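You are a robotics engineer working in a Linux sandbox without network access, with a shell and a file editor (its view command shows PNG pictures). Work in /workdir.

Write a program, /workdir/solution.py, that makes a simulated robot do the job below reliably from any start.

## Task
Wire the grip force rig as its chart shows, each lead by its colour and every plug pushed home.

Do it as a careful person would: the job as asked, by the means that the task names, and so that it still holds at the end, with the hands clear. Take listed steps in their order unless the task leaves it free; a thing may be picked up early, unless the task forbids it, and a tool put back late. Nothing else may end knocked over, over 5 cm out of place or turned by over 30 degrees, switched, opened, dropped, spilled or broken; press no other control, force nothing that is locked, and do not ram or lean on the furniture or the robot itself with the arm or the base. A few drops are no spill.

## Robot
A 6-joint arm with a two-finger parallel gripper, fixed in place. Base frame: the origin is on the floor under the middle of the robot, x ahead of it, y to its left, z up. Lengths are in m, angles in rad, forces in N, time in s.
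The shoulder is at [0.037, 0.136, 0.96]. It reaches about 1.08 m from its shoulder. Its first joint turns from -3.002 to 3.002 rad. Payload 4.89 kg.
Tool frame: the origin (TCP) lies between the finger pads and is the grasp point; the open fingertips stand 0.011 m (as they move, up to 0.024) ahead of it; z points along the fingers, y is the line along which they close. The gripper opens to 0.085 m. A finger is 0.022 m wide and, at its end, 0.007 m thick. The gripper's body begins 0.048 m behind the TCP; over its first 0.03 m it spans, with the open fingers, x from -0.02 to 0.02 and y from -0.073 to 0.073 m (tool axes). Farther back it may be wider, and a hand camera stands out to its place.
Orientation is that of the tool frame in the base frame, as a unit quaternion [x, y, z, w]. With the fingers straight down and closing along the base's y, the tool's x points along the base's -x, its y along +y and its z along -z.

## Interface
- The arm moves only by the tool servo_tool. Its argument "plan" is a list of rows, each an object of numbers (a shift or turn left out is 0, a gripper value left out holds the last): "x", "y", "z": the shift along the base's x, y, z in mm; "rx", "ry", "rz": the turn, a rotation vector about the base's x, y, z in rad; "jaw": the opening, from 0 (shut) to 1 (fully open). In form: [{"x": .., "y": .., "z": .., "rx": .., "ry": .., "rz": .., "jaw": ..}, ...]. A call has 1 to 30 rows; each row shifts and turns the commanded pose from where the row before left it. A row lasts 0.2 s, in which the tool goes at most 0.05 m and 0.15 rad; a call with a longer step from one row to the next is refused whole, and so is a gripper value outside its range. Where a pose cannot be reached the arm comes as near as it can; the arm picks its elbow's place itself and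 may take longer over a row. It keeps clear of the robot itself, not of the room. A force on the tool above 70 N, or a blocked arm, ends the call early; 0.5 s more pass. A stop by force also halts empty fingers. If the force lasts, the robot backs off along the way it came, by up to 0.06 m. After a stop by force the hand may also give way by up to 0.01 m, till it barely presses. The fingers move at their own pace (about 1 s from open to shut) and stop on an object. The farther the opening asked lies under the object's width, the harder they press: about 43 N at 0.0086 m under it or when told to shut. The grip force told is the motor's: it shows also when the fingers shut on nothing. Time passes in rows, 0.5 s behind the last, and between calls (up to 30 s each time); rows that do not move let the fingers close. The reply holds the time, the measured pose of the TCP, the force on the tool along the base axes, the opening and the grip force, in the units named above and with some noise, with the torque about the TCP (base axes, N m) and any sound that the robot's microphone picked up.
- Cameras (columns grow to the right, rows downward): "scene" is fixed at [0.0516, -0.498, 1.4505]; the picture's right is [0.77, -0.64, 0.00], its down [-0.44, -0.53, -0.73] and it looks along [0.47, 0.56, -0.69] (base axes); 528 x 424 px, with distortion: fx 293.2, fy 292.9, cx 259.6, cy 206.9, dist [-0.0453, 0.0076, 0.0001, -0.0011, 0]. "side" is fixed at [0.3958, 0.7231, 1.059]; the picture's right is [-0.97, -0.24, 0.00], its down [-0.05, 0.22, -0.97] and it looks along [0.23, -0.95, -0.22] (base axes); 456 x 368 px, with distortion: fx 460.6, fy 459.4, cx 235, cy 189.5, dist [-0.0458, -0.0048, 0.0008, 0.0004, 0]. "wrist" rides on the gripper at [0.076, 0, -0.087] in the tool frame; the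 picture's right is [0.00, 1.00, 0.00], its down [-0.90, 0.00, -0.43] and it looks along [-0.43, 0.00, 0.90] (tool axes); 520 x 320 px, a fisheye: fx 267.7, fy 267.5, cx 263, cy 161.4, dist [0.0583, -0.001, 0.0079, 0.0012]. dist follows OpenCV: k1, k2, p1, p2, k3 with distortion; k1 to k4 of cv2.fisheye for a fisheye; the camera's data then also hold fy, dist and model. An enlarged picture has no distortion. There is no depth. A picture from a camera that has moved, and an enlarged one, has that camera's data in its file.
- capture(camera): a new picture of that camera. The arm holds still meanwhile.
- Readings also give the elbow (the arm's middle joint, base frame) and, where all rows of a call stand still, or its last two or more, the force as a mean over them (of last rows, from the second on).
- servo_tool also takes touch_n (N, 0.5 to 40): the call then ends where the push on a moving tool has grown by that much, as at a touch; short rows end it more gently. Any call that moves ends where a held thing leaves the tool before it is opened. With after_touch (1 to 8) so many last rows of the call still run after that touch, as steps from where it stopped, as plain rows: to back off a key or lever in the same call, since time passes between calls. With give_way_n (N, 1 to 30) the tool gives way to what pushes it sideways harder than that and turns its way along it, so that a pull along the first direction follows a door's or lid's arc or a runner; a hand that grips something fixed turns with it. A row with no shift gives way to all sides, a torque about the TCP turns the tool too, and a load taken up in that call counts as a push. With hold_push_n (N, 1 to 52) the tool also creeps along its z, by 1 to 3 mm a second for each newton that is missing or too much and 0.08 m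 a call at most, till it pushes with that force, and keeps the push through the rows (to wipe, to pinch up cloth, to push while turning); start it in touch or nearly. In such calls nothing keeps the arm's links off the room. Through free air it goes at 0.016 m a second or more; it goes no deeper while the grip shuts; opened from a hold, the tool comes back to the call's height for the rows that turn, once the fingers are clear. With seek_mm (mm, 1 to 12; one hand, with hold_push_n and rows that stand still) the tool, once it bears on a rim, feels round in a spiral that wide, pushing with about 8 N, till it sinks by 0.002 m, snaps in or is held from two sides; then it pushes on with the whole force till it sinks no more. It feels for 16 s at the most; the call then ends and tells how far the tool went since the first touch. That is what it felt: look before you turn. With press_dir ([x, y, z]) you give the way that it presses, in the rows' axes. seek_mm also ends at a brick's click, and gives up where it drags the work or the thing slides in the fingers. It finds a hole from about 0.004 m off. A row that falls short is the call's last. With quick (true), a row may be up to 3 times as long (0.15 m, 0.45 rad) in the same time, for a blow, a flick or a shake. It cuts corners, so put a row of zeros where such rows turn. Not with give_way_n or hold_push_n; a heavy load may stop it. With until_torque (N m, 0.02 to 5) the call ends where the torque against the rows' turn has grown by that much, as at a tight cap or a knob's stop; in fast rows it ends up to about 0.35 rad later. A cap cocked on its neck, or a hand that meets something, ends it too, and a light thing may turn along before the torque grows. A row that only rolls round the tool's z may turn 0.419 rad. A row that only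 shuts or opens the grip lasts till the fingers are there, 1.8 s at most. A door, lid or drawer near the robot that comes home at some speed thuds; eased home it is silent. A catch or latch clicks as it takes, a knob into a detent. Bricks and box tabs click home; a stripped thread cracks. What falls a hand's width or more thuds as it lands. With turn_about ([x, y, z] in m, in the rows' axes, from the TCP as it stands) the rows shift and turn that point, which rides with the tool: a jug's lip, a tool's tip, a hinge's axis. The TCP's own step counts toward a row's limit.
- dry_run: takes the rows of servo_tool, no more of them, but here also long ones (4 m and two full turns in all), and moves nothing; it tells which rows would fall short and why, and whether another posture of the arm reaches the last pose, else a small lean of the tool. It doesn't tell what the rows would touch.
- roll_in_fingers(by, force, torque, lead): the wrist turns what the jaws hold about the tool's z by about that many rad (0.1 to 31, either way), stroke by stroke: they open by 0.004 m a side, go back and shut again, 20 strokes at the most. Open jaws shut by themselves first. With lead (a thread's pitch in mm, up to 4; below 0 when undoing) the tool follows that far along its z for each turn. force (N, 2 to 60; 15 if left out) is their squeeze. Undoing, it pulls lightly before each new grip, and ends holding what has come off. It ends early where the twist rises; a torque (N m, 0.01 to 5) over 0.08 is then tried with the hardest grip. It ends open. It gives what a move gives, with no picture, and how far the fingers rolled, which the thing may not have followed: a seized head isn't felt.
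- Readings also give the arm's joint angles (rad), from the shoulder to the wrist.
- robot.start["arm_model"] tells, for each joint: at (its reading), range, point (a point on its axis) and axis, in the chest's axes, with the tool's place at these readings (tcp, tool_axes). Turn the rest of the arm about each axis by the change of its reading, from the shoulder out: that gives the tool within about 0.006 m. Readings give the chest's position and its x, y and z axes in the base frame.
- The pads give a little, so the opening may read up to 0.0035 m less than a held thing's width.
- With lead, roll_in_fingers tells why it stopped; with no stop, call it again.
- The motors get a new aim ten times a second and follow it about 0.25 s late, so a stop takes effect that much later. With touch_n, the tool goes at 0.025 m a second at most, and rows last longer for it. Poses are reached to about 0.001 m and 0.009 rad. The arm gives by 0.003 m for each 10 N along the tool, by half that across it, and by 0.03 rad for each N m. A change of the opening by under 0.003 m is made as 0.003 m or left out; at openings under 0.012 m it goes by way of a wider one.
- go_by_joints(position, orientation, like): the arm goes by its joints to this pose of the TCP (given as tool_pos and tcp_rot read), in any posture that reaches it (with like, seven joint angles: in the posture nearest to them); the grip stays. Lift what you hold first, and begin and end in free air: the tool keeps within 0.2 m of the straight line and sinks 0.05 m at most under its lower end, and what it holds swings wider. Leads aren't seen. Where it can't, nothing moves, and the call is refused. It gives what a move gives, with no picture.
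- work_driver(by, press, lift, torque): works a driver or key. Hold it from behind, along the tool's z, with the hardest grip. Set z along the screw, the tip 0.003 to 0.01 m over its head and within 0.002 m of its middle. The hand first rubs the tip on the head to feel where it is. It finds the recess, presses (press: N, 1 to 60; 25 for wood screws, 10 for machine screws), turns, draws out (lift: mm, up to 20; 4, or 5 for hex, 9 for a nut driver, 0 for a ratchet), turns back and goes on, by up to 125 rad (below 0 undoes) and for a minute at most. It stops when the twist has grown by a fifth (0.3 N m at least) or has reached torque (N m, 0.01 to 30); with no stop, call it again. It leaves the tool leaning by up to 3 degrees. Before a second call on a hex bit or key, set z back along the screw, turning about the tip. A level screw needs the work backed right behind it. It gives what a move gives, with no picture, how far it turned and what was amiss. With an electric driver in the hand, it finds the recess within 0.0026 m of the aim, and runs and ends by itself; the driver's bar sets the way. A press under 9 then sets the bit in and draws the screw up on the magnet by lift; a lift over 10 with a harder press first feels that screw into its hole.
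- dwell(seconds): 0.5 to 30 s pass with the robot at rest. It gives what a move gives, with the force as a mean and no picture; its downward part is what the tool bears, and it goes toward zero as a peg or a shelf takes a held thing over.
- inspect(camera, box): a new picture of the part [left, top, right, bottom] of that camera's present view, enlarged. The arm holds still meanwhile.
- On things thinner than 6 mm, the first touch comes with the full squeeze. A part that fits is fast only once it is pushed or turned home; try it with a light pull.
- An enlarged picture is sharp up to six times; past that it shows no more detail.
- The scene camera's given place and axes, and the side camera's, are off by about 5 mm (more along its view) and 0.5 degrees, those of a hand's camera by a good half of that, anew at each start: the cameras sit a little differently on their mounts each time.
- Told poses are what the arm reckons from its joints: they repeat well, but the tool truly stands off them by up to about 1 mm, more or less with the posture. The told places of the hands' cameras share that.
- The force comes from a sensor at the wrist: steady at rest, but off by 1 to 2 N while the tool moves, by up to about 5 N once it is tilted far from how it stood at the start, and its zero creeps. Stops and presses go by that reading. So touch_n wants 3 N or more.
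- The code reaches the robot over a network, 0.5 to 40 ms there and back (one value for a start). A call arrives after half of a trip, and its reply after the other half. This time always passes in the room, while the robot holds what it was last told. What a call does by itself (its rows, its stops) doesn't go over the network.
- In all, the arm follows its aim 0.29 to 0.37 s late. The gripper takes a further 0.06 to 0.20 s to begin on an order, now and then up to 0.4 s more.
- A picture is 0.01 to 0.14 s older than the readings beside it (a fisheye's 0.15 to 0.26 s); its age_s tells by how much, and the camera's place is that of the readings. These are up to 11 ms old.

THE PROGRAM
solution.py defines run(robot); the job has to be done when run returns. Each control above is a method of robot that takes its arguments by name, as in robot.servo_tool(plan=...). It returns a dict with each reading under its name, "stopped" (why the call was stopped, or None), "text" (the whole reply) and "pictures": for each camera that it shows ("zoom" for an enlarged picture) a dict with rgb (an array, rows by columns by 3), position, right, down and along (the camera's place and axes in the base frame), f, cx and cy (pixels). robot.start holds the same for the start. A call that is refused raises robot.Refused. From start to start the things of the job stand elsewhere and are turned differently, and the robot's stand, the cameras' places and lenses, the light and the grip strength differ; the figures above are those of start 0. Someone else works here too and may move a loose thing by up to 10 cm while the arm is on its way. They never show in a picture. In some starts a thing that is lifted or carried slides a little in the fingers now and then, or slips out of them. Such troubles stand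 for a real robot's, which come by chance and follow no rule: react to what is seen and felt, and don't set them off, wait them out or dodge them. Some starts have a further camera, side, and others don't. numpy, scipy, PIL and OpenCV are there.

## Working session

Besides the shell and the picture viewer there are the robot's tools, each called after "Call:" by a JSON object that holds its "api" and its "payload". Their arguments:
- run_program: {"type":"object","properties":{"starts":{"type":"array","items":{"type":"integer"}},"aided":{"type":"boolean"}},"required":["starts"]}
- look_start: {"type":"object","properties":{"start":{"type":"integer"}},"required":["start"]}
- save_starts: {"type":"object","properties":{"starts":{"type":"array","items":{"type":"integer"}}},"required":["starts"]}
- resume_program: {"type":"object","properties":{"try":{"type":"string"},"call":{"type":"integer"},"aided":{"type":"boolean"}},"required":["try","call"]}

Start 0 reads:
time_s: 0.0
tool_pos: [0.3876, 0.1905, 1.0374]
tcp_rot: [0.0, 1.0, 0.0, 0.0]
wrist_force: [0.0, 0.0, 0.0]
moment: [0.0, 0.0, 0.0]
grip_width: 0.085
grasp_force: 0.0
joint angles: [0.166, -0.305, 0.0, 2.096, 1.791, 1.571, 0.166]
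elbow: [-0.0671, -0.014, 1.3652]
chest position: [0.0, 0.0, 0.96]
chest axes: [[1.0, 0.0, 0.0], [0.0, 1.0, 0.0], [0.0, 0.0, 1.0]]
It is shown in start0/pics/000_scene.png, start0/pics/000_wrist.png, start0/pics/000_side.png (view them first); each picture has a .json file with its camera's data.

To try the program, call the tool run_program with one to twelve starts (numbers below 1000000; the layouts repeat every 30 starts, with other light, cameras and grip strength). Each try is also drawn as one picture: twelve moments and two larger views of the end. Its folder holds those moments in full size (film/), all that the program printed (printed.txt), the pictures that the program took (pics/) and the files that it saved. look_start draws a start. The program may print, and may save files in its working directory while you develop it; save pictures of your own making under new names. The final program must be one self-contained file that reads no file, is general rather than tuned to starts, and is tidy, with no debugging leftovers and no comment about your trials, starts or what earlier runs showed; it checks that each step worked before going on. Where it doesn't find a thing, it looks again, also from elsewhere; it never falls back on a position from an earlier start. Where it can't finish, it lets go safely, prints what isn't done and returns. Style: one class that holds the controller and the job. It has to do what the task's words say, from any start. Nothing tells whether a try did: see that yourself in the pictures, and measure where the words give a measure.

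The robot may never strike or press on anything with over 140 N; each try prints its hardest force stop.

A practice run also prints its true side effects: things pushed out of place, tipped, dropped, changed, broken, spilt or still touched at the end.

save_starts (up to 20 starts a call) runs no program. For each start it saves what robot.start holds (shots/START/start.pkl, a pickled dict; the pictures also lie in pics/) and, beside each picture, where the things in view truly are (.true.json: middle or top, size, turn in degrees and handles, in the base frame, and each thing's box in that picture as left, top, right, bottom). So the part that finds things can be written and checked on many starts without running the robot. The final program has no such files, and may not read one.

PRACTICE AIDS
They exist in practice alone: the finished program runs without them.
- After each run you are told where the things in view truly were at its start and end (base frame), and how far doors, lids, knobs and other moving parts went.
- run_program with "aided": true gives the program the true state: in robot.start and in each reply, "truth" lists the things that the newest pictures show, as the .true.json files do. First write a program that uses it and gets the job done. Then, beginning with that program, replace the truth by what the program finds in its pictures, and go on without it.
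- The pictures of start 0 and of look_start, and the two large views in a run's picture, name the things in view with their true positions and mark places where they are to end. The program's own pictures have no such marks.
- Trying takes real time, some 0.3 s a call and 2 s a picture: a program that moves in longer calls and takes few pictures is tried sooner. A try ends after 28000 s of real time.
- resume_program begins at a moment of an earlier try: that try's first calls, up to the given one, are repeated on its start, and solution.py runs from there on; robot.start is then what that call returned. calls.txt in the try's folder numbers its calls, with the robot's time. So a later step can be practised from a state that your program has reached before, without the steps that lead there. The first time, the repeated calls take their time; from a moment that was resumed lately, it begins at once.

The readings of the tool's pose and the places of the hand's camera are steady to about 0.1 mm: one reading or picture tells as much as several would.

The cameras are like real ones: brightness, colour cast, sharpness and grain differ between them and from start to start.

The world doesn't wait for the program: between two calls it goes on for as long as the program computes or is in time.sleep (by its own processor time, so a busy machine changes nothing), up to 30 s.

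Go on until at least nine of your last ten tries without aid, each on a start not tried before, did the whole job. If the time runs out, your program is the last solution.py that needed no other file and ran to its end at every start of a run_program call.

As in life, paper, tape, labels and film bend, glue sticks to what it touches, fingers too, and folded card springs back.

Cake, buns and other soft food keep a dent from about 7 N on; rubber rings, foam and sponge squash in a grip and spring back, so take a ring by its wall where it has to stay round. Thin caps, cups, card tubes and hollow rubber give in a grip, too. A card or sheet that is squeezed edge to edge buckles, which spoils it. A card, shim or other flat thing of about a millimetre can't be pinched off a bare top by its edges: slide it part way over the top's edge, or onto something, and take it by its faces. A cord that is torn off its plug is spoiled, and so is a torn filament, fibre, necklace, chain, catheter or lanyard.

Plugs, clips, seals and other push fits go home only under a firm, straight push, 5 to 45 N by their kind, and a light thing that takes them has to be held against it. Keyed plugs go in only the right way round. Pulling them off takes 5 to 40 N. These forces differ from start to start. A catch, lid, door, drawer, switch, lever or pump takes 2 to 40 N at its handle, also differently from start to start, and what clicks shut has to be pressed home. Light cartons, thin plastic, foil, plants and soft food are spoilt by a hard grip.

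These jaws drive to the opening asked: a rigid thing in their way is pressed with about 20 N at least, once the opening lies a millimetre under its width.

```bash
cd /workdir; ls -laR . | head -50; cat start0/pics/*.json; nproc; free -g; python3 -V; pip list 2>/dev/null
```

```text
.:
total 16
drwxr-xr-x  4 agent agent 4096 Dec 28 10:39 .
drwxr-xr-x 22 root  root  4096 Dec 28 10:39 ..
drwxr-xr-x  2 agent agent 4096 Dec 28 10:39 pics
drwxr-xr-x  3 agent agent 4096 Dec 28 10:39 start0

./pics:
total 8
drwxr-xr-x 2 agent agent 4096 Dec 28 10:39 .
drwxr-xr-x 4 agent agent 4096 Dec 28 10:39 ..

./start0:
total 12
drwxr-xr-x 3 agent agent 4096 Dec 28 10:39 .
drwxr-xr-x 4 agent agent 4096 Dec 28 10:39 ..
drwxr-xr-x 2 agent agent 4096 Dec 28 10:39 pics

./start0/pics:
total 856
drwxr-xr-x 2 agent agent   4096 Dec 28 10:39 .
drwxr-xr-x 3 agent agent   4096 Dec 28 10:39 ..
-rw-r--r-- 1 agent agent    276 Jan  1  1970 000_scene.json
-rw-r--r-- 1 agent agent 382979 Jan  1  1970 000_scene.png
-rw-r--r-- 1 agent agent    276 Jan  1  1970 000_side.json
-rw-r--r-- 1 agent agent 249355 Jan  1  1970 000_side.png
-rw-r--r-- 1 agent agent    272 Jan  1  1970 000_wrist.json
-rw-r--r-- 1 agent agent 217203 Jan  1  1970 000_wrist.png
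{"position": [0.0516, -0.498, 1.4505], "right": [0.767, -0.6417, 0.0], "down": [-0.4406, -0.5267, -0.7269], "along": [0.4664, 0.5575, -0.6867], "f": 293.2, "cx": 259.6, "cy": 206.9, "fy": 292.9, "dist": [-0.0453, 0.0076, 0.0001, -0.0011, 0], "model": "radial", "age_s": 0.108}{"position": [0.3958, 0.7231, 1.059], "right": [-0.9712, -0.2383, 0.0], "down": [-0.0529, 0.2158, -0.975], "along": [0.2324, -0.9469, -0.2222], "f": 460.6, "cx": 235.0, "cy": 189.5, "fy": 459.4, "dist": [-0.0458, -0.0048, 0.0008, 0.0004, 0], "model": "radial", "age_s": 0.071}{"position": [0.3108, 0.1913, 1.1247], "right": [-0.0015, 1.0, -0.0009], "down": [0.9032, 0.0018, 0.4293], "along": [0.4293, -0.0001, -0.9032], "f": 267.7, "cx": 263.0, "cy": 161.4, "fy": 267.5, "dist": [0.0583, -0.001, 0.0079, 0.0012], "model": "fisheye", "age_s": 0.182}2
               total        used        free      shared  buff/cache   available
Mem:               3           0           3           0           0           3
Swap:              0           0           0
Python 3.13.15
```

View /workdir/start0/pics/000_scene.png

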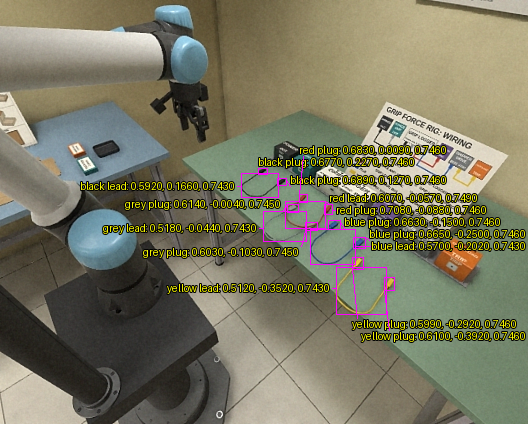

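View /workdir/start0/pics/000_wrist.png

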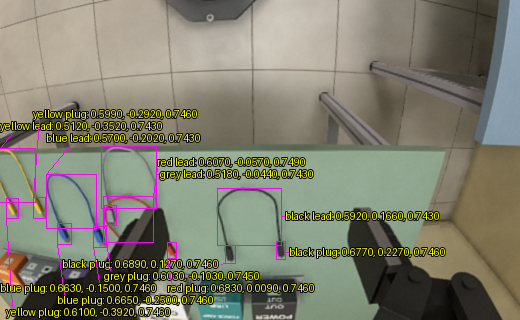

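View /workdir/start0/pics/000_side.png

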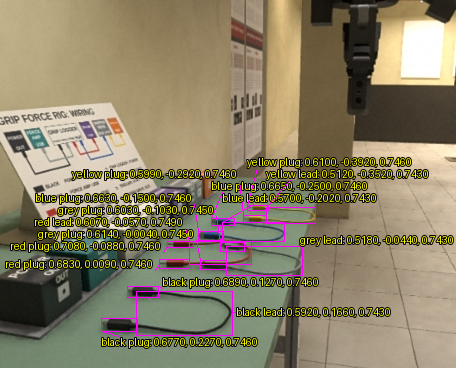

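Call:
{"api": "save_starts", "payload": {"starts": [0,1,2,3,4,5,6,7,8,9,10,11,12,13,14,15,16,17,18,19]}}

```text
shots/0: start.pkl, pics/000_scene.true.json, pics/000_wrist.true.json, pics/000_side.true.json
shots/1: start.pkl, pics/000_scene.true.json, pics/000_wrist.true.json, pics/000_side.true.json
shots/2: start.pkl, pics/000_scene.true.json, pics/000_wrist.true.json, pics/000_side.true.json
shots/3: start.pkl, pics/000_scene.true.json, pics/000_wrist.true.json, pics/000_side.true.json
shots/4: start.pkl, pics/000_scene.true.json, pics/000_wrist.true.json, pics/000_side.true.json
shots/5: start.pkl, pics/000_scene.true.json, pics/000_wrist.true.json, pics/000_side.true.json
shots/6: start.pkl, pics/000_scene.true.json, pics/000_wrist.true.json, pics/000_side.true.json
shots/7: start.pkl, pics/000_scene.true.json, pics/000_wrist.true.json, pics/000_side.true.json
shots/8: start.pkl, pics/000_scene.true.json, pics/000_wrist.true.json, pics/000_side.true.json
shots/9: start.pkl, pics/000_scene.true.json, pics/000_wrist.true.json, pics/000_side.true.json
shots/10: start.pkl, pics/000_scene.true.json, pics/000_wrist.true.json, pics/000_side.true.json
shots/11: start.pkl, pics/000_scene.true.json, pics/000_wrist.true.json, pics/000_side.true.json
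shots/12: start.pkl, pics/000_scene.true.json, pics/000_wrist.true.json, pics/000_side.true.json
shots/13: start.pkl, pics/000_scene.true.json, pics/000_wrist.true.json, pics/000_side.true.json
shots/14: start.pkl, pics/000_scene.true.json, pics/000_wrist.true.json, pics/000_side.true.json
shots/15: start.pkl, pics/000_scene.true.json, pics/000_wrist.true.json, pics/000_side.true.json
shots/16: start.pkl, pics/000_scene.true.json, pics/000_wrist.true.json, pics/000_side.true.json
shots/17: start.pkl, pics/000_scene.true.json, pics/000_wrist.true.json, pics/000_side.true.json
shots/18: start.pkl, pics/000_scene.true.json, pics/000_wrist.true.json, pics/000_side.true.json
shots/19: start.pkl, pics/000_scene.true.json, pics/000_wrist.true.json, pics/000_side.true.json
```

Call:
{"api": "look_start", "payload": {"start": 1}}

```text
time_s: 0.0
tool_pos: [0.4098, -0.3393, 1.0351]
tcp_rot: [0.0, 1.0, 0.0, 0.0]
wrist_force: [0.0, 0.0, 0.0]
moment: [0.0, 0.0, 0.0]
grip_width: 0.0853
grasp_force: 0.0
joint angles: [-1.049, -0.019, 0.0, 1.869, 1.85, 1.571, -1.049]
elbow: [0.062, 0.0111, 1.3848]
chest position: [0.0001, -0.0, 0.96]
chest axes: [[1.0, 0.0, 0.0], [0.0, 1.0, 0.0], [0.0, 0.0, 1.0]]
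pictures: runs/002_start1/pics/000_scene.png, runs/002_start1/pics/000_wrist.png, runs/002_start1/pics/000_side.png
```

```bash
cd /workdir; ls shots/0 shots/0/pics; cat shots/0/pics/000_scene.true.json; python3 -c "
import pickle
d=pickle.load(open('shots/0/start.pkl','rb'))
for k,v in d.items():
    if k=='pictures':
        for c,p in v.items():
            print(c,{kk:(vv.shape if kk=='rgb' else vv) for kk,vv in p.items()})
    else: print(k,v)
"; python3 -c "
import cv2,scipy,numpy,PIL;print(cv2.__version__,scipy.__version__,numpy.__version__,PIL.__version__)"; python3 -c "help('modules')" 2>/dev/null | head -100; fc-list | head
```

```text
shots/0:
pics
start.pkl

shots/0/pics:
000_scene.json
000_scene.png
000_scene.true.json
000_side.json
000_side.png
000_side.true.json
000_wrist.json
000_wrist.png
000_wrist.true.json
{"time_s": 0.0, "things": [{"name": "black lead", "centre": [0.592, 0.166, 0.743], "corners": [[0.666, 0.125, 0.746], [0.654, 0.224, 0.746], [0.556, 0.205, 0.742], [0.563, 0.124, 0.742]], "top_z": 0.746, "box": [241, 173, 278, 197]}, {"name": "black plug", "centre": [0.677, 0.227, 0.746], "size": [0.013, 0.012, 0.048], "yaw": -83.0, "tilt": 90, "foot_top_z": [0.74, 0.752], "box": [258, 168, 267, 174]}, {"name": "black plug", "centre": [0.689, 0.127, 0.746], "size": [0.013, 0.012, 0.048], "yaw": -83.0, "tilt": 90, "foot_top_z": [0.74, 0.752], "box": [277, 178, 286, 185]}, {"name": "grey lead", "centre": [0.518, -0.044, 0.743], "corners": [[0.592, -0.001, 0.745], [0.485, -0.006, 0.742], [0.474, -0.072, 0.742], [0.582, -0.101, 0.745]], "top_z": 0.745, "box": [263, 211, 306, 241]}, {"name": "grey plug", "centre": [0.614, -0.004, 0.745], "size": [0.017, 0.01, 0.048], "yaw": -96.0, "tilt": 90, "foot_top_z": [0.74, 0.75], "box": [287, 204, 298, 212]}, {"name":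 "grey plug", "centre": [0.603, -0.103, 0.745], "size": [0.017, 0.01, 0.048], "yaw": -96.0, "tilt": 90, "foot_top_z": [0.74, 0.75], "box": [305, 222, 317, 230]}, {"name": "red lead", "centre": [0.607, -0.057, 0.749], "corners": [[0.684, -0.094, 0.746], [0.66, 0.003, 0.746], [0.566, -0.025, 0.749], [0.586, -0.102, 0.752]], "top_z": 0.752, "box": [285, 201, 325, 228]}, {"name": "red plug", "centre": [0.683, 0.009, 0.746], "size": [0.012, 0.012, 0.053], "yaw": -76.0, "tilt": 90, "foot_top_z": [0.74, 0.752], "box": [299, 194, 307, 202]}, {"name": "red plug", "centre": [0.708, -0.088, 0.746], "size": [0.012, 0.012, 0.053], "yaw": -76.0, "tilt": 90, "foot_top_z": [0.74, 0.752], "box": [324, 204, 332, 214]}, {"name": "blue lead", "centre": [0.57, -0.202, 0.743], "corners": [[0.641, -0.25, 0.746], [0.639, -0.15, 0.746], [0.534, -0.168, 0.742], [0.53, -0.234, 0.742]], "top_z": 0.747, "box": [310, 229, 355, 264]}, {"name": "blue plug", "centre": [0.663, -0.15, 0.746], "size": [0.015, 0.013, 0.052], "yaw": -89.0, "tilt": 90, "foot_top_z": [0.74, 0.753], "box": [328, 220, 340, 229]}, {"name": "blue plug", "centre": [0.665, -0.25, 0.746], "size": [0.015, 0.013, 0.052], "yaw": -89.0, "tilt": 90, "foot_top_z": [0.74, 0.753], "box": [353, 237, 365, 248]}, {"name": "yellow lead", "centre": [0.512, -0.352, 0.743], "corners": [[0.586, -0.394, 0.746], [0.575, -0.295, 0.746], [0.469, -0.32, 0.742], [0.481, -0.395, 0.742]], "top_z": 0.746, "box": [336, 267, 386, 314]}, {"name": "yellow plug", "centre": [0.599, -0.292, 0.746], "size": [0.012, 0.012, 0.053], "yaw": -84.0, "tilt": 90, "foot_top_z": [0.74, 0.752], "box": [352, 257, 363, 269]}, {"name": "yellow plug", "centre": [0.61, -0.392, 0.746], "size": [0.012, 0.012, 0.053], "yaw": -84.0, "tilt": 90, "foot_top_z": [0.74, 0.752], "box": [384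, 277, 394, 290]}]}stopped None
text time_s: 0.0
tool_pos: [0.3876, 0.1905, 1.0374]
tcp_rot: [0.0, 1.0, 0.0, 0.0]
wrist_force: [0.0, 0.0, 0.0]
moment: [0.0, 0.0, 0.0]
grip_width: 0.085
grasp_force: 0.0
joint angles: [0.166, -0.305, 0.0, 2.096, 1.791, 1.571, 0.166]
elbow: [-0.0671, -0.014, 1.3652]
chest position: [0.0, 0.0, 0.96]
chest axes: [[1.0, 0.0, 0.0], [0.0, 1.0, 0.0], [0.0, 0.0, 1.0]]
time_s 0.0
tool_pos [0.3876, 0.1905, 1.0374]
tcp_rot [0.0, 1.0, 0.0, 0.0]
wrist_force [0.0, 0.0, 0.0]
moment [0.0, 0.0, 0.0]
grip_width 0.085
grasp_force 0.0
joint angles [0.166, -0.305, 0.0, 2.096, 1.791, 1.571, 0.166]
elbow [-0.0671, -0.014, 1.3652]
chest position [0.0, 0.0, 0.96]
chest axes [[1.0, 0.0, 0.0], [0.0, 1.0, 0.0], [0.0, 0.0, 1.0]]
scene {'position': array([ 0.0516, -0.498 ,  1.4505]), 'right': array([ 0.767 , -0.6417,  0.    ]), 'down': array([-0.4406, -0.5267, -0.7269]), 'along': array([ 0.4664,  0.5575, -0.6867]), 'f': 293.2, 'cx': 259.6, 'cy': 206.9, 'fy': 292.9, 'dist': array([-0.0453,  0.0076,  0.0001, -0.0011,  0.    ]), 'model': 'radial', 'age_s': 0.108, 'rgb': (424, 528, 3)}
wrist {'position': array([0.3108, 0.1913, 1.1247]), 'right': array([-1.5e-03,  1.0e+00, -9.0e-04]), 'down': array([0.9032, 0.0018, 0.4293]), 'along': array([ 4.293e-01, -1.000e-04, -9.032e-01]), 'f': 267.7, 'cx': 263.0, 'cy': 161.4, 'fy': 267.5, 'dist': array([ 0.0583, -0.001 ,  0.0079,  0.0012]), 'model': 'fisheye', 'age_s': 0.182, 'rgb': (320, 520, 3)}
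side {'position': array([0.3958, 0.7231, 1.059 ]), 'right': array([-0.9712, -0.2383,  0.    ]), 'down': array([-0.0529,  0.2158, -0.975 ]), 'along': array([ 0.2324, -0.9469, -0.2222]), 'f': 460.6, 'cx': 235.0, 'cy': 189.5, 'fy': 459.4, 'dist': array([-0.0458, -0.0048,  0.0008,  0.0004,  0.    ]), 'model': 'radial', 'age_s': 0.071, 'rgb': (368, 456, 3)}
arm_model {'at': [0.16511, -0.30508, 0.0, 2.09701, 1.79123, 1.57097, 0.16528], 'range': [[-2.96706, 2.96706], [-1.65806, 1.95477], [0.0, 0.0], [0.03491, 2.86234], [-1.15192, 4.76475], [-2.96706, 2.96706], [-3.05433, 3.05433]], 'point': [[0.06, 0.0, 0.0], [0.0373, 0.1361, 0.0], [0.0373, 0.1361, 0.0], [-0.0671, -0.0141, 0.4054], [0.3102, 0.0488, 0.3194], [0.2893, 0.1741, 0.3194], [0.3879, 0.1905, 0.2193]], 'axis': [[0.0, 0.0, 1.0], [-0.1644, 0.9864, 0.0], [0.0, 0.0, 0.0], [-0.1644, 0.9864, 0.0], [0.1644, -0.9864, 0.0], [-0.9864, -0.1644, 0.0007], [-0.0007, -0.0003, -1.0]], 'slides': [False, False, False, False, False, False, False], 'tcp': [0.3878, 0.1904, 0.0773], 'tool_axes': [[-1.0, 0.0001, 0.0007], [0.0001, 1.0, -0.0003], [-0.0007, -0.0003, -1.0]]}
4.12.0 1.16.1 2.3.5 12.3.0

Please wait a moment while I gather a list of all available modules...

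OpenGL              _stat               fcntl               readline
PIL                 _statistics         filecmp             reprlib
__future__          _string             fileinput           resource
__hello__           _strptime           fnmatch             rlcompleter
__phello__          _struct             fractions           robot_link
_abc                _suggestions        fsspec              runpy
_aix_support        _symtable           ftplib              sched
_android_support    _sysconfig          functools           scipy
_apple_support      _sysconfigdata__linux_x86_64-linux-gnu gc                  secrets
_ast                _testbuffer         genericpath         select
_asyncio            _testcapi           getopt              selectors
_bisect             _testclinic         getpass             shelve
_blake2             _testclinic_limited gettext             shlex
_bz2                _testexternalinspection glfw                shutil
_codecs             _testimportmultiple glob                signal
_codecs_cn          _testinternalcapi   graphlib            site
_codecs_hk          _testlimitedcapi    grp                 smtplib
_codecs_iso2022     _testmultiphase     gzip                socket
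_codecs_jp          _testsinglephase    hashlib             socketserver
_codecs_kr          _thread             heapq               sqlite3
_codecs_tw          _threading_local    hmac                sre_compile
_collections        _tokenize           html                sre_constants
_collections_abc    _tracemalloc        http                sre_parse
_colorize           _typing             idlelib             ssl
_compat_pickle      _uuid               imaplib             stat
_compression        _warnings           importlib           statistics
_contextvars        _weakref            importlib_resources string
_csv                _weakrefset         inspect             stringprep
_ctypes             _xxtestfuzz         io                  struct
_ctypes_test        _zoneinfo           ipaddress           subprocess
_curses             abc                 itertools           symtable
_curses_panel       absl                json                sys
_datetime           antigravity         keyword             sysconfig
_dbm                argparse            linecache           syslog
_decimal            array               locale              tabnanny
_elementtree        ast                 logging             tarfile
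_functools          asyncio             lzma                tempfile
_gdbm               atexit              mailbox             termios
_hashlib            base64              marshal             test
_heapq              bdb                 math                textwrap
_imp                binascii            mimetypes           this
_interpchannels     bisect              mmap                threading
_interpqueues       builtins            modulefinder        time
_interpreters       bz2                 mujoco              timeit
_io                 cProfile            multiprocessing     tkinter
_ios_support        calendar            netrc               token
_json               cmath               ntpath              tokenize
_locale             cmd                 nturl2path          tomllib
_lsprof             code                numbers             trace
_lzma               codecs              numpy               traceback
_markupbase         codeop              opcode              tracemalloc
_md5                collections         operator            tty
_multibytecodec     colorsys            optparse            turtle
_multiprocessing    compileall          os                  turtledemo
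_opcode             concurrent          pathlib             types
_opcode_metadata    configparser        pdb                 typing
_operator           contextlib          pickle              typing_extensions
_osx_support        contextvars         pickletools         unicodedata
_pickle             copy                pkgutil             unittest
_posixshmem         copyreg             platform            urllib
_posixsubprocess    csv                 plistlib            uuid
_py_abc             ctypes              poplib              venv
_pydatetime         curses              posix               warnings
_pydecimal          cv2                 posixpath           wave
_pyio               dataclasses         pprint              weakref
_pylong             datetime            profile             webbrowser
_pyrepl             dbm                 pstats              wsgiref
_queue              decimal             pty                 xml
_random             difflib             pwd                 xmlrpc
_sha1               dis                 py_compile          xxlimited
_sha2               doctest             pyclbr              xxlimited_35
_sha3               email               pydoc               xxsubtype
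_signal             encodings           pydoc_data          zipapp
_sitebuiltins       ensurepip           pyexpat             zipfile
_socket             enum                queue               zipimport
_sqlite3            errno               quopri              zipp
_sre                etils               random              zlib
_ssl                faulthandler        re                  zoneinfo

Enter any module name to get more help.  Or, type "modules spam" to search
for modules whose name or summary contain the string "spam".
bash: fc-list: command not found
```

View /workdir/shots/0/pics/000_scene.png

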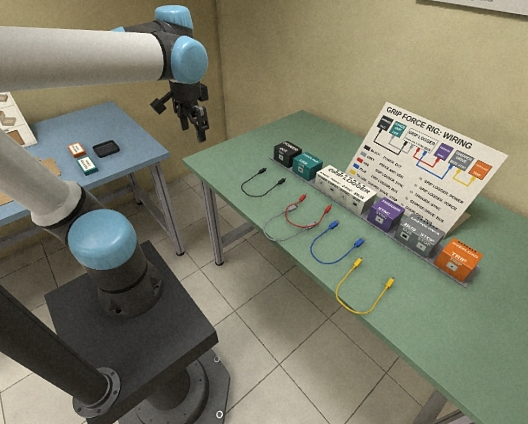

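Call:
{"api": "save_starts", "payload": {"starts": [20,21,22,23,24,25,26,27,28,29]}}

```text
shots/20: start.pkl, pics/000_scene.true.json, pics/000_wrist.true.json, pics/000_side.true.json
shots/21: start.pkl, pics/000_scene.true.json, pics/000_wrist.true.json, pics/000_side.true.json
shots/22: start.pkl, pics/000_scene.true.json, pics/000_wrist.true.json, pics/000_side.true.json
shots/23: start.pkl, pics/000_scene.true.json, pics/000_wrist.true.json, pics/000_side.true.json
shots/24: start.pkl, pics/000_scene.true.json, pics/000_wrist.true.json, pics/000_side.true.json
shots/25: start.pkl, pics/000_scene.true.json, pics/000_wrist.true.json, pics/000_side.true.json
shots/26: start.pkl, pics/000_scene.true.json, pics/000_wrist.true.json, pics/000_side.true.json
shots/27: start.pkl, pics/000_scene.true.json, pics/000_wrist.true.json, pics/000_side.true.json
shots/28: start.pkl, pics/000_scene.true.json, pics/000_wrist.true.json, pics/000_side.true.json
shots/29: start.pkl, pics/000_scene.true.json, pics/000_wrist.true.json, pics/000_side.true.json
```

```bash
cd /workdir; mkdir -p tmp; cat > tmp/mont.py <<'E'
import cv2,numpy as np,sys
def mont(files,cols,out,scale=1,labels=None):
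    ims=[cv2.imread(f) if isinstance(f,str) else f for f in files]
    ims=[cv2.resize(i,None,fx=scale,fy=scale,interpolation=cv2.INTER_CUBIC if scale>1 else cv2.INTER_AREA) for i in ims]
    h=max(i.shape[0] for i in ims);w=max(i.shape[1] for i in ims)
    rows=(len(ims)+cols-1)//cols
    M=np.zeros((rows*h,cols*w,3),np.uint8)
    for k,i in enumerate(ims):
        r,c=divmod(k,cols)
        M[r*h:r*h+i.shape[0],c*w:c*w+i.shape[1]]=i
        if labels: cv2.putText(M,str(labels[k]),(c*w+4,r*h+18),0,0.6,(0,255,255),2)
    cv2.imwrite(out,M)
E
python3 -c "
import sys;sys.path.insert(0,'tmp')
from mont import *
mont([f'shots/{i}/pics/000_scene.png' for i in range(1,10)],3,'tmp/a.png',1,list(range(1,10)))
mont([f'shots/{i}/pics/000_scene.png' for i in range(10,19)],3,'tmp/b.png',1,list(range(10,19)))
"
```

```text
(no output)
```

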